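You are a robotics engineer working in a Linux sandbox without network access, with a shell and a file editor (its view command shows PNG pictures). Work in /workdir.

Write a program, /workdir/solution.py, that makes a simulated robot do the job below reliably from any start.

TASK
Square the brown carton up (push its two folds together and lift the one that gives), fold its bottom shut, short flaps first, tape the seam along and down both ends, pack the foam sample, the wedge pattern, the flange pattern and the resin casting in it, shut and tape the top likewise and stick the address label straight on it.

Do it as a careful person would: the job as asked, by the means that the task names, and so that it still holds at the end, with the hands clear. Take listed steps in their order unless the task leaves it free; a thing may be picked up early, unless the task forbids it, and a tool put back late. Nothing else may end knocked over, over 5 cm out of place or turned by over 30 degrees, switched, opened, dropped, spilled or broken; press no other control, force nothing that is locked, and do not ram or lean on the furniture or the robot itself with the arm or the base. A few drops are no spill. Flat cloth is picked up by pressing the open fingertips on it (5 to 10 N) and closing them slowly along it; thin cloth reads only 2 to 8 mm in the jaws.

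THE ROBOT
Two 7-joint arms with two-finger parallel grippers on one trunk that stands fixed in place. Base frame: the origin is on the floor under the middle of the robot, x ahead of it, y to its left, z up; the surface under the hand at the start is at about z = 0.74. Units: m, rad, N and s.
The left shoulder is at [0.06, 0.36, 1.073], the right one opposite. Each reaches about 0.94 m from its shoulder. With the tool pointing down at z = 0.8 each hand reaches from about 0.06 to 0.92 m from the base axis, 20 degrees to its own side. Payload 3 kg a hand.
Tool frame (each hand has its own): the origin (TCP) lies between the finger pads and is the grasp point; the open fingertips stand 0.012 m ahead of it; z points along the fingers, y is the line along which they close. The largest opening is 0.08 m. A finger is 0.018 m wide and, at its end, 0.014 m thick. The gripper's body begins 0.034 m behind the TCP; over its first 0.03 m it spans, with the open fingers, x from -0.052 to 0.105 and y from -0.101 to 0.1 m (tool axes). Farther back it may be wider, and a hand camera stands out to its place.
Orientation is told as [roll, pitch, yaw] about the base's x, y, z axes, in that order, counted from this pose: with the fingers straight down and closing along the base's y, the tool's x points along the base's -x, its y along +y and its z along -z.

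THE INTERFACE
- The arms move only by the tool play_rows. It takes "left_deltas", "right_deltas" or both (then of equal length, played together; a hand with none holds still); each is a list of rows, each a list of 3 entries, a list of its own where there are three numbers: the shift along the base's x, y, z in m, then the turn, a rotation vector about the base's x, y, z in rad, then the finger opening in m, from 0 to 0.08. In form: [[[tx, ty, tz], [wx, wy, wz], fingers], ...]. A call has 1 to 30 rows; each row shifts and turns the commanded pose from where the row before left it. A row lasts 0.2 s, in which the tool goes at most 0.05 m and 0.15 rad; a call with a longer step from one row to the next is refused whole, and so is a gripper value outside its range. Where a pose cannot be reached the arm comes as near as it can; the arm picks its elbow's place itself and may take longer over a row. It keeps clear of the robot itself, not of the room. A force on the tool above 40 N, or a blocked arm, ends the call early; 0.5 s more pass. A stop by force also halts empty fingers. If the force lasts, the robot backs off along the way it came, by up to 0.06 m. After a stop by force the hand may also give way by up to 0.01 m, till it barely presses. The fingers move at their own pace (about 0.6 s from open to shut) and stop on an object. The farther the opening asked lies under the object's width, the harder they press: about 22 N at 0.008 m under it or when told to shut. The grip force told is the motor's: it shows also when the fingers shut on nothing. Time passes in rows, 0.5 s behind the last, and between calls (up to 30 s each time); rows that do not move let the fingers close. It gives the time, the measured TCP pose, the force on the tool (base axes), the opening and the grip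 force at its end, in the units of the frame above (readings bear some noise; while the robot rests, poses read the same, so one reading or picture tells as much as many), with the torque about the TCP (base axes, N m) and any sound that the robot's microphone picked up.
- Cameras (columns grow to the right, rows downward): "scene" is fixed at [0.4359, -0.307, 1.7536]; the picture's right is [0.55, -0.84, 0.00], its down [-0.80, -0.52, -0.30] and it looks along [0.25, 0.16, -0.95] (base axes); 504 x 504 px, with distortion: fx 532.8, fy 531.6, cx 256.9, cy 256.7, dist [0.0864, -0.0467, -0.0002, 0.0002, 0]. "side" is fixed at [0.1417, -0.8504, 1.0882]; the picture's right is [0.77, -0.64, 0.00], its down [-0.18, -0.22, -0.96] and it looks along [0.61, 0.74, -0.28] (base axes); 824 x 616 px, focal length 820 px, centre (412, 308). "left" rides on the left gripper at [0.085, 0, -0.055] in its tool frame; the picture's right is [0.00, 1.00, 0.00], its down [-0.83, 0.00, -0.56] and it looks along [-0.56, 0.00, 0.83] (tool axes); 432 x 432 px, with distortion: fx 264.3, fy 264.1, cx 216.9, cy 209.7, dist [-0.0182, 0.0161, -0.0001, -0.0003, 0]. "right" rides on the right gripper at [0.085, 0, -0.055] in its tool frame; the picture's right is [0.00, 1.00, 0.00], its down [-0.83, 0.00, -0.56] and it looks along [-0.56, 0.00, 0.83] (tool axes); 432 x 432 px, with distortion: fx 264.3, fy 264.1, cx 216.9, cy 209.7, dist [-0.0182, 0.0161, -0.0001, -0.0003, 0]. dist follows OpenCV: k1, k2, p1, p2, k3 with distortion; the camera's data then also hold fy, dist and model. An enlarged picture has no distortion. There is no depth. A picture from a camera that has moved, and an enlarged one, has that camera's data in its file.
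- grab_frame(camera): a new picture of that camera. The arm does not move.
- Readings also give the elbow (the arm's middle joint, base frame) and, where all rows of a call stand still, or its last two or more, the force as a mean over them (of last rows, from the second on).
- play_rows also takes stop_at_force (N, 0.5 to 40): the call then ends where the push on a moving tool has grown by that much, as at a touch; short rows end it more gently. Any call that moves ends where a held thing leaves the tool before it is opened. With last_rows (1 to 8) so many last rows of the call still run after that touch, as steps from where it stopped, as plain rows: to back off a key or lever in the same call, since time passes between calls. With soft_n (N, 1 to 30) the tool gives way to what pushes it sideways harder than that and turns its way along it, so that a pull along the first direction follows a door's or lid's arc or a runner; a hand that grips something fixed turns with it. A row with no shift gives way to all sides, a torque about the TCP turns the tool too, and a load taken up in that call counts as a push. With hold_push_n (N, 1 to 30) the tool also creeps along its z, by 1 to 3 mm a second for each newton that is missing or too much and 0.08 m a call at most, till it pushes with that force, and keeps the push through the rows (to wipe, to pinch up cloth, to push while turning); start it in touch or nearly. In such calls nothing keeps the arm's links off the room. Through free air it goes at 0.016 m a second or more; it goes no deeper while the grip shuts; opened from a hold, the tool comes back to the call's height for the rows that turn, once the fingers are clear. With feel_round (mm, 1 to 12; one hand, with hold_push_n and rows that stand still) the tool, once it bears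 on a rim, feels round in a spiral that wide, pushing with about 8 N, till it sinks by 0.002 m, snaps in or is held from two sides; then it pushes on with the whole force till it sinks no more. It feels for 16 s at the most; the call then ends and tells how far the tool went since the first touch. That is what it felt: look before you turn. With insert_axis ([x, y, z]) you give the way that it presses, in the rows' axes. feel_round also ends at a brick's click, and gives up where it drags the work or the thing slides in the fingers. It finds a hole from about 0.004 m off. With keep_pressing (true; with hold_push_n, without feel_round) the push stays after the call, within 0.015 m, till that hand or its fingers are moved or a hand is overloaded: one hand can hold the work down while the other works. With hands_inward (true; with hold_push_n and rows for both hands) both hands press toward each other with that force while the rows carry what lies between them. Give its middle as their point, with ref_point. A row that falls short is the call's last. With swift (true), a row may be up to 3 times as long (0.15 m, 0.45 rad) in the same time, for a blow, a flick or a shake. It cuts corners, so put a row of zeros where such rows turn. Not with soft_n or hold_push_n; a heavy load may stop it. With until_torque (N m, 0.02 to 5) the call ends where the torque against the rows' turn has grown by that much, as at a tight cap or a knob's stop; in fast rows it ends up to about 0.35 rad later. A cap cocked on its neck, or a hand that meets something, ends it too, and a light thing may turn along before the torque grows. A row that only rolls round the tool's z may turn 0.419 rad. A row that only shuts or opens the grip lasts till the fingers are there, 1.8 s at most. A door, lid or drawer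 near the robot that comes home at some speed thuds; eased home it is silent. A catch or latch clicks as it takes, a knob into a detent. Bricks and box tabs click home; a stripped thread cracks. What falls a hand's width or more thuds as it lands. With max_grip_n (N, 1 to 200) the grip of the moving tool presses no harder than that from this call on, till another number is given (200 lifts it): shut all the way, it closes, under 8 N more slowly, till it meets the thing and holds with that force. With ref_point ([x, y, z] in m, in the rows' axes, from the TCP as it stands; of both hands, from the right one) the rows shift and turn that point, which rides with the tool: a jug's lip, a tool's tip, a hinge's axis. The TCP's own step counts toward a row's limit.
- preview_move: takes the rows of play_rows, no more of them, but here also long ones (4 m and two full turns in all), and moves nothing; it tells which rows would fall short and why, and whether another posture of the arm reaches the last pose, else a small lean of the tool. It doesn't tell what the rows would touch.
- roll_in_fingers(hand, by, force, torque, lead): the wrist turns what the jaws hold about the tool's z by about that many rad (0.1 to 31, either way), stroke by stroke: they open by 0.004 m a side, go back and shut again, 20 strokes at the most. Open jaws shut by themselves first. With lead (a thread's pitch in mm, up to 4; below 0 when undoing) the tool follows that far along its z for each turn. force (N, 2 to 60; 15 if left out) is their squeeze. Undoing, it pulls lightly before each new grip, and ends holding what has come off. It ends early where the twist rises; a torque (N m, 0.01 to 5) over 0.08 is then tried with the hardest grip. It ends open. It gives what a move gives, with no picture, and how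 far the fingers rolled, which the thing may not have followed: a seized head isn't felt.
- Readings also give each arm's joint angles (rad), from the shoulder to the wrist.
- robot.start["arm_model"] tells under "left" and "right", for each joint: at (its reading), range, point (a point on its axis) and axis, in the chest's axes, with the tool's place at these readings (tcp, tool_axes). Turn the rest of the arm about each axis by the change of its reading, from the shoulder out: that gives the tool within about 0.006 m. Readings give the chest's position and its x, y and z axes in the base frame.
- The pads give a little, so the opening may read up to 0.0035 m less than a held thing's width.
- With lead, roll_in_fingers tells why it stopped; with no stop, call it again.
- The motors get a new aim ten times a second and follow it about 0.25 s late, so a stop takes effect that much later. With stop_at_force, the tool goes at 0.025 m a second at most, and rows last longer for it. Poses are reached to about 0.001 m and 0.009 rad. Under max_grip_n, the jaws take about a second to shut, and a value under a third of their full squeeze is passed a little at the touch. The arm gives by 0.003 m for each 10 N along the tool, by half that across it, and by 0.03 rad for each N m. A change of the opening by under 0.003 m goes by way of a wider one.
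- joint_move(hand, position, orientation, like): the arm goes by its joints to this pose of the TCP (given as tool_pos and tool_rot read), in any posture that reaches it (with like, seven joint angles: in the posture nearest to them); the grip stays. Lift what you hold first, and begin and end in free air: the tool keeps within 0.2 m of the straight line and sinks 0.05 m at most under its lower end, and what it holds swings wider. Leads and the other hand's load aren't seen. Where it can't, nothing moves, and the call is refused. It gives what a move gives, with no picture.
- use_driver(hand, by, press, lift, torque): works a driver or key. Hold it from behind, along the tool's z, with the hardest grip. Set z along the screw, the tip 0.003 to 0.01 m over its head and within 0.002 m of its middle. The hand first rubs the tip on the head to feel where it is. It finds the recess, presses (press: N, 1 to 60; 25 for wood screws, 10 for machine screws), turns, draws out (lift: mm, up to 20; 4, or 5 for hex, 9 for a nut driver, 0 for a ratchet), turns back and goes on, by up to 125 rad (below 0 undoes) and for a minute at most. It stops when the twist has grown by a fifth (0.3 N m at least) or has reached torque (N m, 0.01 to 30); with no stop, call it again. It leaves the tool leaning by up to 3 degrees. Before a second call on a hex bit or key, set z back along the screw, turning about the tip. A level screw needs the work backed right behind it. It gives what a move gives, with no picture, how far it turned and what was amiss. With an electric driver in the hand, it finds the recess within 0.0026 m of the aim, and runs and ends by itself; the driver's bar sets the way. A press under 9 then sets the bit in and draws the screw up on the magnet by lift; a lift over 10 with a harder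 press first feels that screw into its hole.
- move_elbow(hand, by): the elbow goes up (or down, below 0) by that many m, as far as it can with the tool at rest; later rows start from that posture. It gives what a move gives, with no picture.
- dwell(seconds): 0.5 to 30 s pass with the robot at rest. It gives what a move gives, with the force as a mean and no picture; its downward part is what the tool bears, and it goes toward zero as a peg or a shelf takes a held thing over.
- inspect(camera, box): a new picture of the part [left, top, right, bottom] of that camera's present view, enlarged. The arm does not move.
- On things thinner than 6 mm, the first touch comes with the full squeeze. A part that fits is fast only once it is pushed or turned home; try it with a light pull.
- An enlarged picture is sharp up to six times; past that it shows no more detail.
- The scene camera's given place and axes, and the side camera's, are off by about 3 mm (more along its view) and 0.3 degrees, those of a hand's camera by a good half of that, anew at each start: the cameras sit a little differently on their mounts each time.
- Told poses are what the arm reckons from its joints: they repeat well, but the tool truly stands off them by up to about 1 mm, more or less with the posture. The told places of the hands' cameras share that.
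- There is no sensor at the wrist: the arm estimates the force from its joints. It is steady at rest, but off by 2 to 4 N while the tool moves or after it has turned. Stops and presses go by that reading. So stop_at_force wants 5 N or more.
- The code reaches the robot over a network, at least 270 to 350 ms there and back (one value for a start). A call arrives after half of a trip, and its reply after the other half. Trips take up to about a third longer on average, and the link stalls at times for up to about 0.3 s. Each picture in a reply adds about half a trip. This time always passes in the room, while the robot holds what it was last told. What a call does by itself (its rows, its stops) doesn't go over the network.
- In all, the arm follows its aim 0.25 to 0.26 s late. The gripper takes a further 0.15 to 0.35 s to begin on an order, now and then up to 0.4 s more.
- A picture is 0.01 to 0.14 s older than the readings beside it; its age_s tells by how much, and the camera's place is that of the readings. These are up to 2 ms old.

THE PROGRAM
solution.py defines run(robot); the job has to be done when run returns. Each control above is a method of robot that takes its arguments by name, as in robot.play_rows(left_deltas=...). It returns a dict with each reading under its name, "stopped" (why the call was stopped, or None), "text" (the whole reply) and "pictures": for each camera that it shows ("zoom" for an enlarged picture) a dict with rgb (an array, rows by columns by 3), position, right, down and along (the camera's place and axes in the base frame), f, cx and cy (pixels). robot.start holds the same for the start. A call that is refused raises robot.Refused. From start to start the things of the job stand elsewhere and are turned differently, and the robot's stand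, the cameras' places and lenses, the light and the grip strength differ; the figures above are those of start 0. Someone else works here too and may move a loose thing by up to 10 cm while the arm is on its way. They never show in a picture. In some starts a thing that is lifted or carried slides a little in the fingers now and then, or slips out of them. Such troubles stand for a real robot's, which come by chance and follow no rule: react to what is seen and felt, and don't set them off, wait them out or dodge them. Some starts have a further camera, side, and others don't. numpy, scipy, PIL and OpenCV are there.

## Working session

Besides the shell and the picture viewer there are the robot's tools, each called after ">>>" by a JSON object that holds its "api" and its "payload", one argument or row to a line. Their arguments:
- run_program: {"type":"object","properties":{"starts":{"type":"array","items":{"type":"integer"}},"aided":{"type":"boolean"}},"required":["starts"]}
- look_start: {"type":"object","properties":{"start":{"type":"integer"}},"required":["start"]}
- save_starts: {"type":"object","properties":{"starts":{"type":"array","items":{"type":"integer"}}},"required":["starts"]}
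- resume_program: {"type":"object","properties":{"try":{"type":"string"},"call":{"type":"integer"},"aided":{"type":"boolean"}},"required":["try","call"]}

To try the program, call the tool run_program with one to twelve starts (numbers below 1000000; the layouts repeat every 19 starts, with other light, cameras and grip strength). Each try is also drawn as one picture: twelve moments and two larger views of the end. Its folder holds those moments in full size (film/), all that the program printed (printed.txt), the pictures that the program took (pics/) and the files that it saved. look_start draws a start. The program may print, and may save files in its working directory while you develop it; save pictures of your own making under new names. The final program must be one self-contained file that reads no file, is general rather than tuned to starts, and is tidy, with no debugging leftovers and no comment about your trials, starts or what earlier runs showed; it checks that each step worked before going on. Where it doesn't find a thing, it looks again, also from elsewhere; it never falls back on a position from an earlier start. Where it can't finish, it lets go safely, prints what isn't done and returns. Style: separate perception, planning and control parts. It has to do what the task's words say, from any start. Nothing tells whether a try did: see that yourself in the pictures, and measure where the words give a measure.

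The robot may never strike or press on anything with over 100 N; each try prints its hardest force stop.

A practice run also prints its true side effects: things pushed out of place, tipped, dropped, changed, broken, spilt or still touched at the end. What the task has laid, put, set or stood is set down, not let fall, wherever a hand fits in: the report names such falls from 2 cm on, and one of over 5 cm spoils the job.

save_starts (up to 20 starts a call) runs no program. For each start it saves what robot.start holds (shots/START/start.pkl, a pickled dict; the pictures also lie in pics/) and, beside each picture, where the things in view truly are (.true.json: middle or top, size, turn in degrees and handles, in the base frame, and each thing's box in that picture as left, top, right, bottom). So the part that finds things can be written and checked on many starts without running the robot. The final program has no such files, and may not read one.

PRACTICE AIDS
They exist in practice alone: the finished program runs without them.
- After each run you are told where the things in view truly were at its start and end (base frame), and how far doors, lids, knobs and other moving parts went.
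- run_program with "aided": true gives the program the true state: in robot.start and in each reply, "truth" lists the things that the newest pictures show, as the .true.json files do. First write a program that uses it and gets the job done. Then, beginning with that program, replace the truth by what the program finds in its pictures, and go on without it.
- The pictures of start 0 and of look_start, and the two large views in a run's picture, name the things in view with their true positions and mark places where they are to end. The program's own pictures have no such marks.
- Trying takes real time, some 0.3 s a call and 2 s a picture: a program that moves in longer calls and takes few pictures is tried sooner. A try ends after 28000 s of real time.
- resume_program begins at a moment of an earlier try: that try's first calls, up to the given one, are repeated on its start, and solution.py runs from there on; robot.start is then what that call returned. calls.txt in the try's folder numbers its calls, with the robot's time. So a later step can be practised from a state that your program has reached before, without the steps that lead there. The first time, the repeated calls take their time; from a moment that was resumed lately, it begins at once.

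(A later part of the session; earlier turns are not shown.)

```bash
cd /workdir && cat src/1_geometry.py src/2_perception.py
```

```text
"""Square up, tape, pack and label a folding carton with two arms.

The parts are geometry, perception, planning, control and the job itself.
Lengths are in metres and angles in degrees.  The carton's own frame lies on
the table under its middle, with x along the seam to the robot's right and y
away from the robot.
"""
import itertools
import re
from typing import NamedTuple, Optional

import cv2
import numpy as np
from scipy.spatial import cKDTree
from scipy.spatial.transform import Rotation

# ======================================================================
# Geometry: helpers and the shapes of the things
# ======================================================================

X, Y, Z = np.eye(3)
DOWN = np.diag([-1.0, 1.0, -1.0])
HANDS = ("left", "right")
TABLE = 0.74

CARD = 0.0035                    # thickness of the board
LENGTH, WIDTH, FLAP = 0.22, 0.16, 0.08
END = LENGTH / 2 + CARD          # outside of an end wall
SIDE = WIDTH / 2 + CARD          # outside of a long wall
SHORT_HINGE, LONG_HINGE = 0.044, 0.048   # from the middle of the walls
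SHUT = LONG_HINGE + CARD / 2     # outside of a shut end
STILTS = LONG_HINGE + FLAP + 0.001       # the middle, standing on open flaps
FLOOR = 0.008                    # inside floor over the table
FLAT_MIDDLE = 0.08               # middle of the flat carton from its front wall's
OPEN, CLOSED = (0, 0, 0, 0), (90, 90, 90, 90)   # left, right, near, far flap
LABEL_LENGTH, LABEL_WIDTH, FEEDER_HEIGHT = 0.114, 0.076, 0.075


class Trouble(Exception):
    """A step did not go as planned."""


def vec(*values):
    return np.array(values, float)


def unit(v):
    return np.asarray(v, float) / np.linalg.norm(v)


def sin(angle):
    return np.sin(np.radians(angle))


def cos(angle):
    return np.cos(np.radians(angle))


def wrap(angle, period=360):
    return (angle + period / 2) % period - period / 2


def heading(angle):
    return vec(cos(angle), sin(angle), 0)


def bearing(v):
    return np.degrees(np.arctan2(v[1], v[0]))


def spin(axis, angle):
    """Rotation about a unit axis."""
    cross = np.cross(np.eye(3), axis)
    return np.eye(3) + sin(angle) * cross + (1 - cos(angle)) * cross @ cross


def rotation_vector(matrix):
    return Rotation.from_matrix(matrix).as_rotvec()


def frame(z, x):
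    """Tool orientation with the fingers along z and the camera toward x."""
    z = unit(z)
    x = unit(x - z * (x @ z))
    return np.column_stack([x, np.cross(z, x), z])


class Place(NamedTuple):
    """A position and direction on the table."""
    x: float
    y: float
    yaw: float

    @property
    def origin(self):
        return vec(self.x, self.y, TABLE)

    @property
    def axes(self):
        c, s = cos(self.yaw), sin(self.yaw)
        return np.array([[c, -s, 0], [s, c, 0], [0, 0, 1]])

    def to_base(self, points):
        return np.asarray(points) @ self.axes.T + self.origin

    def to_local(self, points):
        return (np.asarray(points) - self.origin) @ self.axes

    def moved(self, dx, dy, turn=0.0):
        return Place(self.x + dx, self.y + dy, wrap(self.yaw + turn))

    def toward(self, other, share):
        return self.moved(share * (other.x - self.x), share * (other.y - self.y),
                          share * wrap(other.yaw - self.yaw))

    def distance(self, other):
        return np.hypot(self.x - other.x, self.y - other.y)


class Pose(NamedTuple):
    """A tool pose, with the finger opening and the least number of rows to reach it."""
    p: np.ndarray
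    R: np.ndarray
    grip: Optional[float] = None
    rows: int = 1

    def shifted(self, offset):
        return self._replace(p=self.p + offset)

    def up(self, height):
        return self.shifted(Z * height)

    def jaws(self, grip):
        return self._replace(grip=grip)

    def slow(self, rows):
        return self._replace(rows=rows)

    def at(self, place):
        """This pose, given in a place's frame, in the base frame."""
        return self._replace(p=place.to_base(self.p), R=place.axes @ self.R)

    def carry(self, points):
        return np.asarray(points) @ self.R.T + self.p

    def holding(self, hold):
        """The tool pose that puts a thing here; hold is the thing's pose in the tool frame."""
        R = self.R @ hold.R.T
        return self._replace(p=self.p - R @ hold.p, R=R)


class Box(NamedTuple):
    """An obstacle that rises from the table."""
    place: Place
    lo: np.ndarray
    hi: np.ndarray

    @staticmethod
    def about(place, parts):
        points = np.vstack(parts)
        return Box(place, vec(*points.min(0)[:2], -1), points.max(0))

    def gap(self, points):
        """The distance to the nearest of the points; below 0 where one lies inside."""
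        local = self.place.to_local(points)
        beyond = np.maximum(self.lo - local, local - self.hi)
        return (np.linalg.norm(np.maximum(beyond, 0), axis=1) + np.minimum(beyond.max(1), 0)).min()


class Table(NamedTuple):
    front: float
    left: float
    back: float                  # foot of the instruction board


def block(lo, hi):
    return np.array(list(itertools.product(*zip(lo, hi))), float)


def prism(outline, bottom, top):
    return np.array([(x, y, z) for z in (bottom, top) for x, y in outline])


def oval(rx, ry, power=2.0, centre=(0, 0), corners=20):
    angles = np.arange(corners) * 360 / corners
    shape = [np.sign(v) * np.abs(v) ** (2 / power) for v in (cos(angles), sin(angles))]
    return np.column_stack(shape) * (rx, ry) + centre


def slab(corner, *edges):
    return corner + block((0, 0, 0), (1, 1, 1)) @ np.array(edges)


def carton_panels(angle, lower, upper):
    """The twelve panels, with the tube along y and the front wall's inside at z = 0.

    The walls are opened to the angle; lower and upper hold the flaps' folds.
    """
    rise = X * cos(angle) + Z * sin(angle)
    out = X * sin(angle) - Z * cos(angle)
    corner = -X * LENGTH / 2
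    walls = [(corner, rise * WIDTH, -out, SHORT_HINGE),
             (-corner, rise * WIDTH, out, SHORT_HINGE),
             (corner, X * LENGTH, -Z, LONG_HINGE),
             (corner + rise * WIDTH, X * LENGTH, Z, LONG_HINGE)]
    panels = []
    for index, (start, span, outward, hinge) in enumerate(walls):
        panels.append(slab(start - Y * hinge, span, Y * 2 * hinge, outward * CARD))
        slot = unit(span) * 0.003
        for end, fold in ((-Y, lower[index]), (Y, upper[index])):
            along = end * cos(fold) - outward * sin(fold)
            face = (outward * cos(fold) + end * sin(fold)) * CARD
            root = start + slot + end * hinge + (outward * CARD - face) / 2
            panels.append(slab(root, span - 2 * slot, along * FLAP, face))
    return panels


def lying_carton(angle, near=OPEN):
    return [p + Z * CARD for p in carton_panels(angle, near, OPEN)]


def standing_carton(middle, upper):
    """The squared carton on its open flaps (middle STILTS) or on its shut bottom (SHUT)."""
    lower = OPEN if middle == STILTS else CLOSED
    return [p[:, [0, 2, 1]] + vec(0, -WIDTH / 2, middle)
            for p in carton_panels(90, lower, upper)]


def hand_parts(opening):
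    """The gripper in its tool frame; the first four parts are the fingers."""
    half = opening / 2
    finger = [block((-0.009, half, -0.010), (0.009, half + 0.014, 0.012)),
              block((-0.010, half + 0.003, -0.034), (0.010, half + 0.026, -0.010))]
    return finger + [part * (1, -1, 1) for part in finger] + [
        block((-0.026, -0.101, -0.100), (0.026, 0.101, -0.034)),
        block((0.070, -0.018, -0.080), (0.108, 0.018, -0.045)),
        block((-0.055, -0.020, -0.080), (-0.030, 0.020, -0.040)),
        block((-0.050, -0.050, -0.270), (0.050, 0.050, -0.100))]


class Item(NamedTuple):
    """A thing to pack, as it rests on the table."""
    colour: str
    parts: list
    grip_at: float = 0.0         # along its length
    grip_width: float = 0.0      # where it is not the whole width
    round: bool = False

    @property
    def lo(self):
        return np.vstack(self.parts).min(0)

    @property
    def hi(self):
        return np.vstack(self.parts).max(0)

    @property
    def width(self):
        return self.grip_width or self.hi[1] - self.lo[1]

    def tumbled(self, axis, angle):
        parts = [part @ spin(axis, angle).T for part in self.parts]
        lo, hi = np.vstack(parts).min(0), np.vstack(parts).max(0)
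        base = vec(*(lo + hi)[:2] / 2, lo[2])
        return Item(self.colour, [part - base for part in parts])

    def postures(self):
        """The ways it may lie after a fall, the usual one first."""
        return [self] + [self.tumbled(X, angle) for angle in (180, 90, -90)]


ITEMS = {
    "foam sample": Item("green", [block((-0.04, -0.0225, 0), (0.04, 0.0225, 0.03))]),
    "wedge pattern": Item("yellow", [prism([(-0.04, -0.021), (0.04, -0.021), (0.04, -0.007),
                                            (-0.02, 0.021), (-0.04, 0.021)], 0, 0.026)], -0.012),
    "flange pattern": Item("red", [prism(oval(0.027, 0.027), 0, 0.017),
                                   prism(oval(0.016, 0.016), 0.017, 0.03)], 0.0, 0.033, True),
    "resin casting": Item("blue", [prism(oval(0.034, 0.018, 2.8), 0, 0.034)]),
}

# The tape gun on its side, with x along the handle toward the roller.
GUN_AXIS = 0.029                 # height of its middle plane
GUN_GRIP = 0.058
GUN_HANDLE = block((-0.058, -0.0105, GUN_AXIS - 0.016), (0.069, 0.0105, GUN_AXIS + 0.016))
GUN_ROLL = prism(oval(0.054, 0.054, centre=(0.130, 0.027), corners=28), 0.005, 0.053)
GUN_ROLLER = vec(0.2355, -0.034, GUN_AXIS)
GUN_BLADE = vec(0.2245, -0.009, GUN_AXIS)
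GUN_NOSE = block((0.17, -0.047, 0.004), (0.248, -0.005, 0.054))
ROLLER_RADIUS = 0.012


def gun_hold(slip=0.0, along=0.0, deeper=0.0, across=0.0):
    """The gun's pose in the tool frame, turned and shifted from the planned grip."""
    R = spin(Y, -slip) @ DOWN
    return Pose(vec(-along, across, deeper) - R @ vec(GUN_GRIP, 0, GUN_AXIS), R)


# The label with x along its length, away from its free end, and the feeder under it.
LABEL = block((-LABEL_LENGTH / 2, -LABEL_WIDTH / 2, -0.0001),
              (LABEL_LENGTH / 2, LABEL_WIDTH / 2, 0.0001))
FEEDER = block((-0.034, -0.06, 0), (0.084, 0.06, FEEDER_HEIGHT))
LABEL_GRIP = 0.053               # from its middle


def label_hold(droop=12.0, turn=0.0, along=0.0, across=0.0):
    """The label's pose in the tool frame, when held by its free end."""
    R = np.column_stack([Z, X, Y]) @ spin(Z, turn) @ spin(Y, droop)
    return Pose(R @ vec(LABEL_GRIP + along, across, 0), R)


# ======================================================================
# Perception: colours, outlines and model fitting
# ======================================================================

# Hue, its tolerance and the least strength, against the table as white.
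COLOURS = {"card": (34, 14, 0.18), "tape": (37, 12, 0.57), "gun": (17, 32, 0.52),
           "red": (0, 17, 0.30), "yellow": (54, 11, 0.36), "green": (172, 22, 0.17),
           "blue": (-146, 22, 0.30)}


def ramp(value, width):
    return np.clip(0.5 + value / width, 0, 1).astype(np.float32)


class View:
    """One picture with its camera."""

    def __init__(self, picture, white=None):
        self.position = np.array(picture["position"], float)
        self.axes = np.array([picture[key] for key in ("right", "down", "along")], float)
        self.focal = vec(picture["f"], picture.get("fy", picture["f"]))
        self.centre = vec(picture["cx"], picture["cy"]) - 0.5
        self.radial = picture.get("dist", (0, 0))[:2]
        self.rgb = cv2.GaussianBlur(np.asarray(picture["rgb"], np.float32), (0, 0), 0.6)
        self.clear = np.ones(self.rgb.shape[:2], np.float32)
        self.white = self.table_colour() if white is None else white
        self.maps = {}

    def project(self, points):
        local = (np.asarray(points) - self.position) @ self.axes.T
        flat = np.clip(local[..., :2] / np.maximum(local[..., 2:], 1e-3), -9, 9)
        square = np.minimum((flat ** 2).sum(-1, keepdims=True), 1.4)
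        return self.centre + self.focal * flat * (
            1 + self.radial[0] * square + self.radial[1] * square ** 2)

    def read(self, image, pixels):
        """The image's values at the pixels; zero outside."""
        pixels = np.asarray(pixels, np.float32)
        flat = pixels.reshape(-1, 2)
        padded = np.zeros((len(flat) // 1024 * 1024 + 1024, 2), np.float32)
        padded[:len(flat)] = flat
        values = cv2.remap(image, padded.reshape(-1, 1024, 2), None, cv2.INTER_LINEAR)
        values = values.reshape(len(padded), -1)[:len(flat)]
        return values.reshape(pixels.shape[:-1] + image.shape[2:])

    def hide(self, parts, margin=3):
        """Leave out of account what these parts cover."""
        for part in parts:
            if ((part - self.position) @ self.axes[2]).min() < 0.01:
                continue
            hull = cv2.convexHull(np.round(self.project(part)).astype(np.int32))
            cv2.fillConvexPoly(self.clear, hull, 0)
            cv2.polylines(self.clear, [hull], True, 0, 2 * margin)

    def table_colour(self):
        """The colour of the bright, least tinted ground in front of the robot."""
        ground = np.mgrid[0.3:0.9:0.01, -0.7:0.3:0.01, TABLE:TABLE + 0.5].reshape(3, -1).T
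        colours = self.read(self.rgb, self.project(ground))
        colours = colours[colours.min(1) > 15]
        if len(colours) < 100:
            colours = self.rgb.reshape(-1, 3) + 1
        colours = colours[colours.sum(1) >= np.percentile(colours.sum(1), 40)]
        warmth = np.log(colours[:, 0] / colours[:, 2])
        return np.median(colours[warmth < np.percentile(warmth, 15) + 0.2], axis=0)

    def map(self, name):
        """Each pixel's hue, strength of colour or light."""
        if not self.maps:
            level = self.rgb / self.white
            red, green, blue = np.moveaxis(np.log(level + 0.04), -1, 0)
            a, b = red - (green + blue) / 2, (green - blue) * 0.866
            self.maps = {"hue": np.degrees(np.arctan2(b, a)).astype(np.float32),
                         "strength": np.hypot(a, b).astype(np.float32),
                         "light": level.mean(-1).astype(np.float32)}
        return self.maps[name]

    def likeness(self, colour):
        """For each pixel, from 0 to 1, how much it looks like the named colour."""
        if colour not in self.maps:
            hue, strength, light = (self.map(name) for name in ("hue", "strength", "light"))
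            if colour == "pale":
                self.maps[colour] = ramp(light - 0.58, 0.2) * ramp(0.22 - strength, 0.1)
            elif colour == "dark":
                self.maps[colour] = ramp(0.55 - light, 0.2) * ramp(0.45 - strength, 0.1)
            else:
                middle, tolerance, least = COLOURS[colour]
                self.maps[colour] = (ramp(tolerance - np.abs(wrap(hue - middle)), tolerance / 2)
                                     * ramp(strength - least, least) * ramp(light - 0.07, 0.06))
        return self.maps[colour]

    def find_edges(self, colour, pixels, normals, reach):
        """How far along each normal the colour ends, and whether it does."""
        steps = np.arange(-reach - 3, reach + 3.01, 0.5)
        lines = pixels[:, None] + normals[:, None] * steps[:, None]
        profile = self.read(self.likeness(colour), lines) * 1.0
        usable = self.read(self.clear, lines) > 0.99
        total = np.cumsum(profile, axis=1)
        middle = np.arange(6, len(steps) - 6)
        fall = (total[:, middle - 1] - total[:, middle - 6]
                - total[:, middle + 5] + total[:, middle]) / 5
        fall *= usable[:, middle - 5] & usable[:, middle + 5]
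        best = (fall * (1 - 0.35 * np.abs(steps[middle]) / reach)).argmax(1)
        rows = np.arange(len(pixels))
        window = self.read(self.rgb, lines[rows[:, None], middle[best, None] + np.arange(-5, 6)])
        change = np.einsum("nkc,nc->nk", np.diff(window, axis=1), window[:, -1] - window[:, 0])
        weight = np.maximum(change, 0) ** 2 + 1e-6
        fine = weight @ (np.arange(-4.5, 5) / 2) / weight.sum(1)
        return steps[middle[best]] + fine, fall[rows, best] > 0.35


def outline(view, parts, spacing=5.0):
    """Points on the visible outline of convex parts: two corners, a share and a normal each."""
    pixels = view.project(np.vstack(parts))
    starts = np.cumsum([0] + [len(part) for part in parts])
    hulls, found = [], []
    for start, stop in zip(starts, starts[1:]):
        ring = start + cv2.convexHull(pixels[start:stop].astype(np.float32),
                                      returnPoints=False).ravel()
        edges = pixels[np.roll(ring, -1)] - pixels[ring]
        lengths = np.linalg.norm(edges, axis=1) + 1e-9
        normals = np.column_stack([edges[:, 1], -edges[:, 0]]) / lengths[:, None]
        hulls.append((normals, (normals * pixels[ring]).sum(1)))
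        marks = np.arange(spacing / 2, min(lengths.sum(), 4000), spacing)
        ends = np.cumsum(lengths)
        edge = np.searchsorted(ends, marks)
        found.append((ring[edge], np.roll(ring, -1)[edge],
                      1 - (ends[edge] - marks) / lengths[edge], normals[edge]))
    first, second, share, normals = (np.concatenate(column) for column in zip(*found))
    spots = pixels[first] + share[:, None] * (pixels[second] - pixels[first])
    keep = ((view.read(view.clear, spots + 3 * normals) > 0.99)
            & (view.read(view.clear, spots - 3 * normals) > 0.99))
    for planes, offsets in hulls:
        for gap in (0.7, 3.0):
            keep &= ((spots + gap * normals) @ planes.T - offsets).max(1) > 0
    return first[keep], second[keep], share[keep, None], normals[keep]


class Fit(NamedTuple):
    values: np.ndarray
    score: float                 # share of the visible outline that was matched
    count: int                   # number of visible outline points


def fit(views, colour, model, guess, spread, reaches=(14, 9, 6, 4, 3, 3), spacing=5.0):
    """Move a model, a function from values to convex parts, onto the colour's outline."""
    guess, spread = np.array(guess, float), np.array(spread, float)
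    values, score, count = guess, 0.0, 0
    for reach in reaches:
        parts = model(values)
        clouds = np.array([np.vstack(parts)] + [np.vstack(model(values + step))
                                                for step in np.diag(spread * 0.01)])
        slopes, errors, count = [], [], 0
        for view in views:
            first, second, share, normals = outline(view, parts, spacing)
            if not len(first):
                continue
            pixels = view.project(clouds)
            spots = pixels[:, first] + share * (pixels[:, second] - pixels[:, first])
            offsets, seen = view.find_edges(colour, spots[0], normals, reach)
            slopes.append((((spots[1:] - spots[0]) * normals).sum(-1).T / 0.01)[seen])
            errors.append(offsets[seen])
            count += len(first)
        if sum(map(len, errors)) < 6:
            return Fit(values, 0.0, count)
        slopes, errors = np.vstack(slopes), np.concatenate(errors)
        step = np.zeros(len(values))
        for width in (reach, reach / 2, reach / 3, reach / 4):
            weighted = slopes.T / (1 + ((errors - slopes @ step) / width) ** 2)
            step = np.linalg.solve(weighted @ slopes + 4 * np.eye(len(step)),
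                                   weighted @ errors - 4 * (values - guess) / spread)
        values = values + step * spread
        score = np.sum(np.abs(errors - slopes @ step) < 1.6) / count
    return Fit(values, score, count)


def placed(parts):
    """The model of rigid parts standing at (x, y, yaw)."""
    return lambda values: [Place(*values[:3]).to_base(part) for part in parts]


def evidence(views, colour, points):
    """From -1 to 1, whether the views show the colour at the points; 0 where unseen."""
    total, weight = 0.0, 0.0
    for view in views:
        pixels = view.project(points)
        clear = view.read(view.clear, pixels)
        total = total + clear * (2 * view.read(view.likeness(colour), pixels) - 1)
        weight = weight + clear
    return total / np.maximum(weight, 1)


def inner_points(parts, count):
    """Points spread through the parts, out to their corners."""
    rng = np.random.default_rng(0)
    sizes = vec(*[np.prod(np.sort(np.ptp(part, axis=0))[1:]) for part in parts])
    return np.vstack([rng.dirichlet(np.full(len(part), 1.6 / len(part)), share) @ part
                      for part, share in zip(parts, np.ceil(count * sizes / sizes.sum()).astype(int))])


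def search(views, marks, area, yaws, step, keep=3):
    """The most likely places in the area (x0, x1, y0, y1) for points of given colours."""
    grid = np.mgrid[area[0]:area[1]:step, area[2]:area[3]:step, TABLE:TABLE + 0.5].reshape(3, -1).T
    total = sum(len(points) for _, points in marks)
    found = []
    for yaw in yaws:
        turned = [(colour, points @ spin(Z, yaw).T) for colour, points in marks]
        colour, points = turned[0]
        sample = points[::max(1, len(points) // 8)]
        spots = grid[evidence(views, colour, grid[:, None] + sample).mean(1) > -0.2]
        if len(spots):
            scores = sum(evidence(views, colour, spots[:, None] + points).sum(1)
                         for colour, points in turned) / total
            found += [(scores[i], Place(*spots[i, :2], yaw)) for i in np.argsort(-scores)[:40]]
    best = []
    for score, place in sorted(found, reverse=True):
        if len(best) < keep and score > 0.1 and all(
                place.distance(other) > 0.04 or abs(wrap(place.yaw - other.yaw)) > 40
                for other in best):
            best.append(place)
    return best


def around(place, reach):
    return place.x - reach, place.x + reach, place.y - reach, place.y + reach


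def best_fit(views, colour, model, guesses, spread, least, **options):
    """The best of the fits from several guesses, or None where none is good."""
    fits = [fit(views, colour, model, guess, spread, **options) for guess in guesses]
    fits = [f for f in fits if f.score >= least and f.count >= 12]
    return max(fits, key=lambda f: f.score, default=None)
```

```bash
cd /workdir && cat src/2b_finders.py
```

```text
# ======================================================================
# Perception: finding and checking the things
# ======================================================================

PLACE_SPREAD = (0.02, 0.02, 15)


class Found(NamedTuple):
    place: Place
    state: np.ndarray            # angles of walls or flaps
    score: float


def level_grid(xs, ys, height=0.0):
    return np.stack(np.meshgrid(xs, ys, [height], indexing="ij"), -1)[:, :, 0]


def locate(views, colour, shape, states=((),), near=None, area=None,
           yaws=range(0, 360, 15), least=0.55, spacing=5.0):
    """Find shape(state) at the expected place or else anywhere in the area; None if not there."""
    def model(values):
        return placed(shape(values[3:]))(values)

    def attempt(guesses):
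        spread = PLACE_SPREAD + (20,) * len(states[0])
        return best_fit(views, colour, model, guesses, spread, least, spacing=spacing)

    fits = [attempt([(*near, *state) for state in states])] if near else []
    if area and not (fits and fits[0] and fits[0].score > 0.75):
        for state in states:
            parts = shape(state)
            marks = [(colour, inner_points(parts, 150 if len(parts) > 2 else 40))]
            fits.append(attempt([(*place, *state)
                                 for place in search(views, marks, area, yaws, 0.01, keep=2)]))
    best = max(filter(None, fits), key=lambda f: f.score, default=None)
    return best and Found(Place(*best.values[:2], wrap(best.values[2])), best.values[3:], best.score)


def find_table(views, things):
    """The table's edges, and the foot of the board with its brown drawings."""
    xs, ys = np.arange(0.2, 1.2, 0.005), np.arange(-0.7, 0.7, 0.005)
    grid = level_grid(xs, ys, TABLE)
    bare = evidence(views, "pale", grid) > 0.2

    def run_of(shares):
        first = last = shares.argmax()
        while first > 0 and shares[first - 1] > 0.15:
            first -= 1
        while last < len(shares) - 1 and shares[last + 1] > 0.15:
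            last += 1
        return first, last

    front = xs[run_of(bare[xs < 0.7][:, ys < 0.25].mean(1))[0]]
    left = ys[ys > 0.1][run_of(bare[(xs > front) & (xs < front + 0.3)][:, ys > 0.1].mean(0))[1]]
    for view in views:
        view.hide(things, margin=8)
    brown = (evidence(views, "card", grid) > 0.2)[:, ys < 0.05].sum(1) >= 3
    beyond = xs[brown & (xs > front + 0.3)]
    return Table(front, left, beyond[0] - 0.04 if len(beyond) else front + 0.38)


def lying_shape(state):
    return lying_carton(max(state[0], 0.5))


def find_flat_carton(views, area, near=None):
    """The flat or partly opened carton; the slots between its flaps tell its two ends apart."""
    found = locate(views, "card", lying_shape, [(2,)], near, area, range(0, 180, 10))
    if found is None or found.state[0] > 8:
        return found
    slot = np.array([(WIDTH - LENGTH / 2, side * y, 0.011)
                     for side in (-1, 1) for y in np.arange(0.06, 0.12, 0.005)])

    def dullest(place):
        lines = place.to_base(slot + X * np.arange(-0.012, 0.013, 0.002)[:, None, None])
        dips = []
        for view in views:
            pixels = view.project(lines)
            light = view.read(view.map("light"), pixels)[:, view.read(view.clear, pixels).min(0) > 0.99]
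            dips += list(light[3:-3].min(0) / np.median(light, axis=0))
        return np.mean(dips) if dips else 0.9

    turned = Place(*found.place.to_base(X * 2 * FLAT_MIDDLE)[:2], wrap(found.place.yaw + 180))
    if dullest(turned) < dullest(found.place):
        return locate(views, "card", lying_shape, [(2,)], turned)
    return found


def find_item(views, item, near=None, area=None):
    yaws = [0] if item.round else range(0, 360, 30)
    return locate(views, item.colour, lambda _: item.parts, near=near, area=area, yaws=yaws,
                  spacing=2.5)


def handle_at(views, gun):
    """From -1 to 1, whether the views show the gun's handle at this place."""
    return evidence(views, "red", gun.to_base(inner_points([GUN_HANDLE], 60))).mean()


def find_gun(views, area):
    ring = prism(oval(0.046, 0.046, centre=GUN_ROLL.mean(0)[:2], corners=16), 0.053, 0.053)
    marks = [("red", inner_points([GUN_HANDLE], 30)), ("tape", ring)]
    guesses = [place for place in search(views, marks, area, range(-180, 180, 10), 0.008, keep=6)
               if handle_at(views, place) > 0.1]
    best = best_fit(views, "gun", placed([GUN_HANDLE, GUN_ROLL]), guesses, PLACE_SPREAD, 0.45,
                    spacing=3.0)
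    return best and Place(*best.values)


def find_label(views, area):
    """The place of the label: its dark feeder is found first, and then which way the label lies on it."""
    rim = level_grid(np.arange(-0.025, 0.08, 0.015), (-0.05, 0.05), FEEDER_HEIGHT).reshape(-1, 3)
    rear = level_grid((0.07,), np.arange(-0.03, 0.031, 0.015), FEEDER_HEIGHT).reshape(-1, 3)
    paper = level_grid(np.arange(-0.05, 0.051, 0.02), (-0.031, 0.031), FEEDER_HEIGHT).reshape(-1, 3)
    guesses = []
    for place in search(views, [("dark", np.vstack([rim, rear])), ("pale", paper)], area,
                        range(-90, 91, 10), 0.006):
        feeder = fit(views, "dark", placed([FEEDER]), place, PLACE_SPREAD, spacing=3.0)
        if feeder.score > 0.35:
            middle = Place(*feeder.values).to_base(FEEDER.mean(0))
            guesses += [Place(*(middle - heading(yaw) * FEEDER.mean(0)[0])[:2], wrap(yaw))
                        for yaw in feeder.values[2] + vec(0, 90, -90)]
    best = best_fit(views, "pale", placed([LABEL + Z * FEEDER_HEIGHT]), guesses, (0.005, 0.005, 4), 0.55,
                    reaches=(5, 4, 3, 3), spacing=3.0)
    return best and Place(*best.values)


def handle_seen(view, tool, guess=(0, 0, 0)):
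    """Slip, depth and side shift of the gun's handle, as the holding hand's camera sees them."""
    front = block((-0.036, *GUN_HANDLE.min(0)[1:]), (0.04, *GUN_HANDLE.max(0)[1:]))

    def model(values):
        return [tool.carry(gun_hold(values[0], 0, values[1], values[2]).carry(front))]

    guesses = [(guess[0] + slip, *guess[1:]) for slip in (0, -6, 6, -12, 12, -18, 18)]
    best = best_fit([view], "red", model, guesses, (10, 0.004, 0.003), 0.4,
                    reaches=(24, 16, 10, 6, 4, 4))
    return best and best.values


def gun_seen(view, tool, slip, deeper):
    """How far the gun has slid along its handle, as the other hand's camera sees it."""
    def model(values):
        hold = gun_hold(*values)
        return [tool.carry(hold.carry(part)) for part in (GUN_HANDLE, GUN_ROLL)]

    best = best_fit([view], "gun", model, [(slip, 0, deeper, 0)], (1, 0.01, 0.002, 0.003), 0.3,
                    spacing=3.0)
    return best and best.values


def label_seen(view, tool):
    """The label's pose in the frame of the tool that holds it."""
    def model(values):
        return [tool.carry(label_hold(*values).carry(LABEL))]

    guesses = [(12, turn, 0, 0) for turn in (0, -10, 10, -20, 20)]
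    best = best_fit([view], "pale", model, guesses, (6, 10, 0.006, 0.006), 0.4, spacing=3.0)
    return best and label_hold(*best.values)


def find_stuck_label(views, place, near):
    """The label on the shut carton, in the carton's frame."""
    def model(values):
        return [place.to_base(LABEL @ spin(Z, values[2]).T + vec(*values[:2], 2 * SHUT))]

    guesses = [(near[0] + dx, near[1], turn) for dx in (0, -0.015, 0.015) for turn in (0, -12, 12)]
    best = best_fit(views, "pale", model, guesses, PLACE_SPREAD, 0.5, spacing=3.0)
    return best and best.values


def tape_seen(view, place, line):
    """At which points of a line through the seam's plane the tape's stronger colour shows."""
    def strength(offsets):
        points = place.to_base(line[:, None] + Y * np.array(offsets)[:, None])
        return np.median(view.read(view.map("strength"), view.project(points)), axis=1)

    bare = strength((-0.055, -0.048, -0.041, 0.041, 0.048, 0.055))
    return np.minimum(strength((-0.012, -0.009, -0.006)), strength((0.006, 0.009, 0.012))) - bare > 0.08


def tape_cover(views, place, top):
    """The share of the seam under tape, and the lengths of the left and the right tail."""
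    depths = np.arange(0.008, 0.044, 0.004)
    seam, tails = [], []
    for view, side in zip(views, (-1, 1)):
        seam.append(tape_seen(view, place, np.array([(side * x, 0, top)
                                                     for x in np.arange(0.005, 0.105, 0.01)])))
        tail = tape_seen(view, place, np.array([(side * END, 0, top - depth) for depth in depths]))
        tails.append(depths[tail].max() if tail[:3].sum() >= 2 else 0.0)
    return np.mean(seam), *tails


def packed_span(view, place, item):
    """From where to where along the carton the item lies inside it; None if it doesn't."""
    xs = np.arange(-0.106, 0.107, 0.004)
    grid = level_grid(xs, np.arange(-0.076, 0.077, 0.004), FLOOR + 0.02)
    counts = (evidence([view], item.colour, place.to_base(grid)) > 0.2).sum(1)
    return (xs[counts >= 2].min(), xs[counts >= 2].max()) if counts[counts >= 2].sum() > 25 else None
```

```bash
cd /workdir && cat src/3_planning.py
```

```text
# ======================================================================
# Planning: strokes
# ======================================================================
# A stroke is a list of (left, right) tool poses, in which None keeps a hand still.
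# Unless a function says otherwise, its poses are in the carton's frame.

SHOULDERS = {"left": vec(0.06, 0.36, 1.073), "right": vec(0.06, -0.36, 1.073)}
SIDES = {"left": 1, "right": -1}
REACH = 0.705                    # from the shoulder to the wrist
CAMERA, CAMERA_TILT = vec(0.085, 0, -0.055), 34.0


def alone(hand, *poses):
    return [(pose, None) if hand == "left" else (None, pose) for pose in poses]


def at(place, stroke):
    return [tuple(pose and pose.at(place) for pose in pair) for pair in stroke]


def slow(pair, rows):
    return tuple(pose.slow(rows) for pose in pair)


def raised(pair, height):
    return tuple(pose.up(height) for pose in pair)


def stretch(hand, pose):
    """How far the wrist has to be from the shoulder."""
    fingers = pose.R[:, 2]
    wrist = pose.p - 0.21 * fingers - SHOULDERS[hand]
    return np.linalg.norm(wrist - 0.088 * unit(wrist - fingers * (wrist @ fingers)))


def twist(hand, pose):
    """The tool's yaw, counted so that it never wraps within the wrist's range, and that range's middle."""
    middle = bearing(pose.p - SHOULDERS[hand]) - 45 * SIDES[hand]
    turn = pose.R @ DOWN
    yaw = bearing((turn[0, 0] + turn[1, 1], turn[1, 0] - turn[0, 1]))
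    return middle + wrap(yaw - middle), middle


def reachable(hand, pose):
    yaw, middle = twist(hand, pose)
    return stretch(hand, pose) < REACH and abs(yaw - middle) < 150


def least_lean(hand, place, pose_for, leans):
    """The first of the leans at which the hand reaches its pose, else the last."""
    return next((lean for lean in leans if stretch(hand, pose_for(lean).at(place)) < REACH), leans[-1])


def tipped(toward, lean, camera=None):
    """Fingers leaning from straight down toward a side; the camera trails unless given."""
    return frame(toward * sin(lean) - Z * cos(lean), -toward if camera is None else camera)


def fingertip(point, R, grip, edge=(-0.009, 0, 0.012)):
    """The pose that puts this edge of the fingertips at the point."""
    return Pose(point - R @ edge, R, grip)


def looking(target, azimuth, elevation, distance):
    """The pose from which a hand's camera looks at the target."""
    direction = heading(azimuth) * cos(elevation) - Z * sin(elevation)
    R = spin(Z, azimuth) @ spin(Y, elevation + CAMERA_TILT - 90) @ DOWN
    return Pose(target - direction * distance - R @ CAMERA, R)


def survey_poses(x):
    """Base frame: both cameras looking down on the table at this distance from the robot."""
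    return tuple(looking(vec(x, y, TABLE), 0, 72, 0.53).jaws(0.08) for y in (0.12, -0.44))


def carton_view_poses(place, height):
    """Base frame: each camera sees its own end of the carton and the near wall."""
    target = place.to_base(Z * height)
    return tuple(looking(target, place.yaw + turn, 50, 0.44).jaws(0.08) for turn in (38, 142))


def drag_stroke(start, end, radius):
    """Base frame: both hands press on the flat carton and slide it from start to end."""
    angle = -90 - start.toward(end, 0.5).yaw
    span = min(radius / max(abs(cos(angle)), 0.01), 0.105 / max(abs(sin(angle)), 0.01))

    def pressing(hand):
        inward = heading(angle) * SIDES[hand]
        point = X * FLAT_MIDDLE - inward * span
        point[2] = 0.0045 + 0.0056 * np.clip((point[0] + LENGTH / 2) / WIDTH, 0, 1)

        def pose_for(lean):
            return fingertip(point, tipped(inward, lean), 0.0, (0.009, 0, 0.012))

        return pose_for(max(least_lean(hand, place, lambda lean: pose_for(lean).up(0.05),
                                       (6, 10, 14, 18, 22)) for place in (start, end)))

    pair = tuple(map(pressing, HANDS))
    stroke = at(start, [raised(pair, 0.13), raised(pair, 0.05), slow(raised(pair, 0.006), 4),
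                        slow(pair, 3)])
    steps = int(max(abs(wrap(end.yaw - start.yaw)) / 3.5, start.distance(end) / 0.01)) + 1
    for share in np.linspace(0, 1, steps + 1)[1:]:
        stroke += at(start.toward(end, share), [pair])
    return stroke + at(end, [slow(pair, 2), slow(raised(pair, 0.01), 2), raised(pair, 0.1)])


def squaring_strokes(start=2.0, tip=0.0045):
    """Squeeze the folds together and lift the right one, then bend the walls past square."""
    def stop(lean, squeeze):
        point = vec(squeeze - LENGTH / 2, 0, 0.001 + 0.018 * sin(lean))
        return fingertip(point, tipped(X, lean), 0.05)

    def fold(angle, squeeze=0.0, press=0.0):
        point = vec(LENGTH / 2 + WIDTH * cos(angle) - squeeze, 0, tip + WIDTH * sin(angle) - press)
        return fingertip(point, tipped(-X, 15, -Y), 0.018, (0, -0.009, 0.012))

    def press(angle):
        return np.interp(angle, (30, 60, 80, 105, 130), (0, 0.002, 0.004, 0.004, 0.002))

    def lifting(angle):
        return (stop(np.interp(angle, (25, 55), (5, 25)),
                     np.interp(angle, (10, 30, 50, 70, 90), (0.009, 0.004, 0.002, -0.002, -0.016))),
                fold(angle, np.interp(angle, (10, 30, 70, 90), (0.009, 0.004, 0.001, 0)), press(angle)))

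    apart = stop(5, -0.011), fold(start, -0.011)
    angles = [a for a in (3, 4, 6, 8, 11, 14, 17, 20, *range(25, 91, 5)) if a > start]
    lift = [raised(apart, 0.045), slow(raised(apart, 0.01), 4), slow(apart, 3),
            slow((stop(5, 0), fold(start)), 2), slow(lifting(start), 3)] + list(map(lifting, angles))
    aside = lift[-1][0]
    bend = alone("left", aside.shifted(vec(-0.03, 0, 0.01)), aside.shifted(vec(-0.12, 0, 0.14)))
    bend += alone("right", *[fold(a, 0, press(a)) for a in np.linspace(94, 132, 9)],
                  *[fold(a, 0, press(a) * (a > 75)) for a in np.linspace(132, 68, 13)],
                  fold(64).shifted(vec(0.004, 0, 0.008)).slow(3),
                  fold(64).shifted(vec(0.03, 0, 0.03)).slow(3))
    return [raised(apart, 0.13)], lift, bend


class Turn(NamedTuple):
    """A turn of the carton about its length, clamped between the hands by its end walls."""
    before: float                # heights of its middle
    after: float
    grip: tuple                  # from its middle, away from the robot and up
    roll: float                  # of the hands at first, away from the robot
    sweep: float


STAND_UP = Turn(SIDE, STILTS, (0, 0.01), -45, 90)
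LAY_DOWN = Turn(STILTS, SIDE, (0, 0.015), 55, -90)
SET_UPRIGHT = Turn(SIDE, SHUT + 0.001, (0.012, 0.02), 58, -90)
SHIFT = Turn(SHUT, SHUT, (0, 0.02), 0, 0)


def carrying_strokes(turn):
    """Taking hold, turning on the spot and letting go."""
    def clamp(share, gap, lift=0.0, rows=1):
        angle = turn.sweep * share
        height = turn.before * cos(angle) + turn.after * abs(sin(angle)) + lift
        point = Z * height + spin(X, -angle) @ vec(0, *turn.grip)
        return tuple(fingertip(point - side * X * (END + gap),
                               spin(X, -turn.roll - angle) @ tipped(side * X, 50), 0.05).slow(rows)
                     for side in (1, -1))

    take = [clamp(0, 0.06, 0.14), clamp(0, 0.05, 0.05), clamp(0, 0.045, 0, 3), clamp(0, 0.025, 0, 2),
            clamp(0, -0.004, 0, 7), clamp(0, -0.004, 0.015, 2)]
    roll = [clamp(share, -0.004, 0.015) for share in np.linspace(0, 1, 13 if turn.sweep else 2)]
    leave = [clamp(1, -0.004, 0.015), clamp(1, -0.004, -0.0005, 3), clamp(1, -0.004, -0.0005, 2),
             clamp(1, 0.006, 0, 3), clamp(1, 0.04, 0.02), clamp(1, 0.06, 0.14)]
    return take, roll, leave


def carrying_stroke(turn, start, pivot, end):
    """Base frame: the whole way, with the turn made at the pivot."""
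    take, roll, leave = carrying_strokes(turn)

    def glide(pair, source, goal):
        steps = int(max(source.distance(goal) / 0.02, abs(wrap(goal.yaw - source.yaw)) / 4)) + 1
        return [at(source.toward(goal, k / steps), [pair])[0] for k in range(1, steps)]

    return (at(start, take) + glide(roll[0], start, pivot) + at(pivot, roll)
            + glide(roll[-1], pivot, end) + at(end, leave))


def on_flap(R, grip, hinge, inward, fold, radius, press):
    """The pose in which the fingertips bear on the outside of a flap."""
    along = Z * cos(fold) + inward * sin(fold)
    outward = Z * sin(fold) - inward * cos(fold)
    extent = np.abs(outward @ R[:, :2]) @ (0.009, grip / 2 + 0.014)
    return fingertip(hinge + along * radius + outward * (CARD + extent - press), R, grip, (0, 0, 0.012))


def short_flap_stroke(middle, overbend):
    """Both short flaps are bent in past square, so that they stay low."""
    inset = 0.03 if middle == STILTS else 0.055

    def pair(fold, press=0.0025):
        lean = np.interp(fold, (90, 130), (40, 30))
        radius = np.interp(fold, (60, 90, 130), (0.052, 0.045, 0.036))
        return tuple(on_flap(tipped(side * X, lean, -Y), 0.0,
                             vec(-side * LENGTH / 2, -inset, middle + SHORT_HINGE),
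                             side * X, fold, radius, press) for side in (1, -1))

    return ([raised(pair(0, -0.07), 0.1), raised(pair(0, -0.05), 0.02), slow(pair(0, -0.008), 2)]
            + [pair(fold) for fold in (*range(0, 91, 9), *np.linspace(97, overbend, 6))]
            + [pair(fold, 0) for fold in np.linspace(overbend - 10, 60, 7)]
            + [raised(pair(20, 0), 0.02), raised(pair(0, -0.03), 0.1)])


def far_flap_pose(middle, start, lean, fold, press=0.002):
    """The left hand behind the far flap; while the flap leans out, the fingers' side bears on its edge."""
    slope = np.interp(fold, (start, 80), (lean, 0))
    R = frame(vec(0.05, slope, -1), Y)
    hinge = vec(0, WIDTH / 2, middle + LONG_HINGE)
    if np.radians(fold) < np.arctan(slope):
        edge = hinge + Y * (CARD - press) + FLAP * (Z * cos(fold) - Y * sin(fold))
        return fingertip(edge + R[:, 2] * 0.02, R, 0.0)
    radius = np.interp(fold, (0, 50, 90), (0.06, 0.051, 0.044))
    return on_flap(R, 0.0, hinge, -Y, fold, radius, press)


def far_flap_lean(place, middle, start):
    return least_lean("left", place,
                      lambda lean: far_flap_pose(middle, start, lean, start, -0.014).up(0.04),
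                      np.arange(0, 0.8, 0.03))


def long_flap_stroke(place, middle, near, far):
    """The left hand holds the short flaps down while the right folds the near flap, then folds the far one."""
    def holding(lean):
        return Pose(vec(0, 0.045, middle + SHORT_HINGE + CARD - 0.001), frame(X * lean - Z, Y), 0.08)

    def near_flap(fold, press=0.002):
        radius = np.interp(fold, (0, 50, 90), (0.062, 0.052, 0.044))
        return on_flap(tipped(Y, 58), 0.04, vec(0, -WIDTH / 2, middle + LONG_HINGE), Y, fold, radius, press)

    def folds(start):
        return *np.arange(start, 46, 5), *range(52, 91, 7)

    def far_flap(fold, press=0.002):
        return far_flap_pose(middle, far, lean, fold, press)

    hold = holding(least_lean("left", place, lambda k: holding(k).up(0.115), np.arange(0, 0.3, 0.03)))
    lean = far_flap_lean(place, middle, far)
    brace = fingertip(vec(0, -SIDE, middle + 0.033), tipped(Y, 56), 0.05)
    back = (88, 76, 64, 52, 40)
    stroke = [(hold.shifted(vec(-0.05, 0, 0.15)), near_flap(near, -0.06).shifted(vec(0.14, 0, 0.07))),
              (hold.up(0.11), near_flap(near, -0.04)), (hold.up(0.05).slow(3), near_flap(near, -0.008))]
    stroke += alone("left", hold.slow(5))
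    stroke += alone("right", *map(near_flap, folds(near)), near_flap(90, 0.004))
    stroke += alone("left", hold.up(0.05).slow(3), hold.up(0.115), far_flap(far, -0.014).up(0.04),
                    far_flap(far, -0.014), far_flap(far, -0.004))
    stroke += alone("right", *[near_flap(fold, 0) for fold in back], near_flap(30, -0.015),
                    brace.shifted(vec(0, -0.015, 0.03)), brace.shifted(-Y * 0.01), brace.slow(3))
    stroke += alone("left", *map(far_flap, folds(far)), far_flap(90, 0.003),
                    *[far_flap(fold, 0) for fold in back])
    return stroke + [(far_flap(35, -0.015).up(0.06), brace.shifted(-Y * 0.04)),
                     (None, brace.shifted(vec(0.15, -0.04, 0.1)))]


def flaring_stroke():
    """The long flaps of the open top are bent outward, to let a hand in."""
    hinge = vec(0, WIDTH / 2, SHUT + LONG_HINGE)

    def far(angle, gap):
        R = frame(vec(0.15, 0.05 + 0.38 * np.radians(angle), -1), Y)
        point = hinge + 0.057 * (Z * cos(angle) + Y * sin(angle)) - Y * gap
        return fingertip(point, R, 0.03, (0.009, 0, 0.012))

    def near(angle, gap):
        along, lean = Z * cos(angle) - Y * sin(angle), tipped(Y, 42)
        point = along * FLAP + lean[:, 2] * 0.02 if angle < 42 else along * 0.06
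        return fingertip(hinge * (1, -1, 1) + point + Y * gap, spin(Z, 24) @ lean, 0.0,
                         (0.009, 0.014, 0.012))

    def pair(share, gap=0.0):
        return far(58 * share, gap), near(68 * share, gap)

    first = far(0, 0.01).shifted(vec(-0.05, 0, 0.09)), near(0, 0).shifted(vec(0.1, -0.05, 0.09))
    return ([first, raised(pair(0, 0.01), 0.045), slow(pair(0, 0.01), 2), pair(0, 0.002)]
            + [pair(share) for share in (*np.linspace(0.09, 1, 11), *np.linspace(0.85, 0.22, 5))]
            + [raised(pair(0.22), 0.06), (None, near(15, 0).shifted(vec(0.2, -0.03, 0.1)))])


def gun_at(x, z, tilt):
    """The gun's pose with its roller in the seam's plane; its handle is upright at a tilt of 40."""
    along = X * sin(40 - tilt) - Z * cos(40 - tilt)
    R = np.column_stack([along, np.cross(-Y, along), -Y])
    return Pose(vec(x, 0, z) - R @ GUN_ROLLER, R)


def gun_way(place, top):
    """Base frame: tool poses that bring the gun from level to upright beside the carton.

    Its weight stays in the plane of the jaws, so that it does not twist in them.
    """
    via = vec(0.58, -0.5, 1.03)
    ready = gun_at(END + 0.07, top, 53).holding(gun_hold()).at(place)
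    yaw = place.yaw + 256
    way = [Pose(via, spin(Z, 87) @ DOWN)]
    for share in np.linspace(0, 1, 10)[1:]:
        R = spin(Z, 100 + (yaw - 100) * share ** 2) @ spin(Y, 90 * share) @ spin(Z, -13) @ DOWN
        way.append(Pose(via + share * (ready.p - via), R))
    return way + [ready]


class Taping(NamedTuple):
    """The strokes that lay one strip of tape, in their order."""
    hold_flaps: list
    anchor: list
    onto_top: list
    along_top: list
    hold_carton: list
    down_end: list
    cut: list


def taping_strokes(top, hold, extra=0.0):
    """The roller goes up the right end, along the seam and down the left end; extra presses harder."""
    def gun(x, z, tilt, rows=1):
        return gun_at(x, top + z, tilt).holding(hold).slow(rows)

    def blade_clear(tilt):
        return max(ROLLER_RADIUS, (gun_at(0, 0, tilt).carry(GUN_BLADE))[0] - 0.001)

    wall, ride, steep, last = ROLLER_RADIUS - 0.007 - extra, 0.007 - extra / 2, 72, -36
    flaps = fingertip(vec(-0.09, 0, top), tipped(X, 50), 0.06, (0.009, 0, 0.012))
    finger = Pose(vec(-0.02, 0.05, top + 0.012), frame(-Z, Y), 0.0)
    over = [finger.shifted(vec(-0.36, -0.01, 0.24)), finger.shifted(vec(-0.16, 0.01, 0.2)), finger.up(0.12)]

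    hold_flaps = alone("left", flaps.shifted(vec(-0.05, 0, 0.15)), flaps.up(0.07), flaps.up(0.05).slow(2),
                       flaps.slow(8), flaps.up(-0.005).slow(3))
    anchor = alone("right", gun(END + 0.035, -0.035, steep), gun(END + 0.017, -0.035, steep, 2),
                   gun(END + wall, -0.035, steep, 4), gun(END + wall, -0.035, steep, 2),
                   gun(END + wall, -0.005, steep, 6))
    onto_top = alone("right", *[gun(END + radius * cos(angle), radius * sin(angle), min(steep, 119 - angle), 2)
                                for angle, radius in ((15, wall + 0.002), (35, 0.008), (60, 0.009), (90, 0.0095))],
                     gun(END - 0.02, ride + 0.001, 25, 3), gun(END - 0.06, ride, 22, 4))
    onto_top += alone("left", flaps.shifted(vec(-0.02, 0, 0.03)).slow(2), flaps.shifted(vec(-0.12, 0, 0.14)), over[0])
    along_top = alone("right", gun(-END, ride, 22, 14),
                      *[gun(-END - 0.009 * sin(angle), 0.009 * cos(angle), 22 - 47 * angle / 90, 2)
                        for angle in range(15, 91, 15)], gun(-END - 0.014, -0.006, last, 3))
    hold_carton = alone("left", *over[1:], finger.up(0.025), finger.slow(3), finger.up(-0.006).slow(3))
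    down_end = alone("right", gun(-END - wall + 0.001, -0.006, last, 3), gun(-END - wall + 0.001, -0.04, last, 7),
                     gun(-END - wall + 0.001, -0.04, last, 2), gun(-END - ROLLER_RADIUS, -0.04, last, 2))
    down_end += alone("left", finger.up(0.02).slow(2), *over[::-1])
    cut = alone("right", *[gun(-END - blade_clear(tilt), -0.04, tilt) for tilt in range(last + 6, 21, 6)],
                gun(-END - 0.04, -0.035, 18, 3), gun(-END - 0.06, 0.075, 30, 6),
                gun(END + 0.03, 0.07, 48, 8))
    return Taping(hold_flaps, anchor, onto_top, along_top, hold_carton, down_end, cut)


class Stowing(NamedTuple):
    """How an item goes in: the hand is as long as the carton, so it tilts to reach to either side."""
    name: str
    tilt: float                  # fingers toward the right end
    lean: float                  # fingers away from the robot
    push: Optional[tuple] = None  # tilt beside the item, then place and opening of the upright hand


PACKING = (Stowing("foam sample", -25, 12, (6, -0.005, 0.08)),
           Stowing("wedge pattern", 9, 5, (-21, 0.005, 0.08)),
           Stowing("flange pattern", 9, 5, (-21, -0.003, 0.0)),
           Stowing("resin casting", -12, 8))


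def inside(tilt, lean, height, x=None):
    """The left hand in the open carton, as far to the side as its tilt allows."""
    if x is None:
        x = np.sign(tilt) * (LENGTH / 2 - 0.004 - 0.1 * cos(tilt) + 0.034 * abs(sin(tilt)))
    R = spin(Y, -tilt) @ spin(X, lean) @ frame(-Z, Y)
    return Pose(vec(x, -np.interp(lean, (5, 12), (0.02, 0.011)), height), R)


def label_grasp(label):
    """Base frame: the left hand at the free end of the label on its feeder."""
    R = frame(X * cos(33) - Z * sin(33), Y)
    return Pose(vec(-LABEL_GRIP, 0, FEEDER_HEIGHT + 0.005), R, 0.03).at(label)


def label_pick_stroke(label):
    """Base frame: to the label's free end, and then off with it."""
    grasp, back = label_grasp(label), -heading(label.yaw)
    there = alone("left", grasp.shifted(back * 0.06 + Z * 0.16), grasp.shifted(back * 0.04 + Z * 0.05),
                  grasp.shifted(back * 0.035 + Z * 0.003).slow(4), grasp.slow(5), grasp.jaws(0.0).slow(5))
    away = alone("left", *[grasp.jaws(0.0).shifted(back * x + Z * z).slow(rows)
                           for x, z, rows in ((0.02, 0.02, 4), (0.07, 0.07, 5), (0.1, 0.16, 3))])
    return there, away


LABEL_SPOT = vec(-0.025, -0.0415, 2 * SHUT)      # its middle, on the near flap


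def label_hover(hold, height):
    """The left hand with the label's far end at this height over its place, straight along the seam."""
    R = frame(X * cos(20) - Z * sin(20), Y)
    R = spin(Z, -bearing(R @ hold.R[:, 0])) @ R
    far_end = LABEL_SPOT + X * LABEL_LENGTH / 2 + Z * height
    return Pose(far_end - R @ hold.carry(X * LABEL_LENGTH / 2), R, 0.0)


def dab(x, grip):
    """Right-hand poses that press once on the label."""
    pose = Pose(LABEL_SPOT + vec(x, 0, 0.0105), frame(vec(-0.15, 0, -1), X), grip)
    return [pose.up(0.014), pose.slow(3), pose]


def labelling_stroke(hold):
    """The far end goes down first and is pressed on; then the left hand lets go and the rest is pressed."""
    touch = label_hover(hold, 0.0)
    far_end = LABEL_SPOT + X * LABEL_LENGTH / 2
    span = far_end - touch.p
    lowered = [touch._replace(p=far_end - vec(np.sqrt(span[0] ** 2 + span[2] ** 2 - height ** 2), span[1], -height))
               for height in np.linspace(-span[2], 0.024, 4)]
    let_go = lowered[-1].up(0.003).jaws(0.012)
    first = dab(0.045, 0.03) + dab(0.022, 0.03)
    stroke = alone("left", touch.up(0.015), *[pose.slow(3) for pose in lowered])
    stroke += alone("right", first[0].up(0.1), *first)
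    stroke += alone("left", let_go.slow(4), let_go.shifted(-X * 0.03).slow(6), let_go.shifted(vec(-0.12, 0, 0.12)))
    return stroke + pressing_stroke()


def pressing_stroke():
    spots = np.linspace(0.047, -0.047, 5)
    poses = [pose for x in spots[1:] for pose in dab(x, 0.0) + dab(x, 0.0)[:1]]
    poses += [dab(spots[-1], 0.044)[0].slow(3)]
    poses += [pose for x in spots[::-1] for pose in dab(x, 0.044) + dab(x, 0.044)[:1]]
    return alone("right", dab(spots[1], 0.03)[0], dab(spots[1], 0.0)[0].slow(3), *poses, poses[-1].up(0.1))
```

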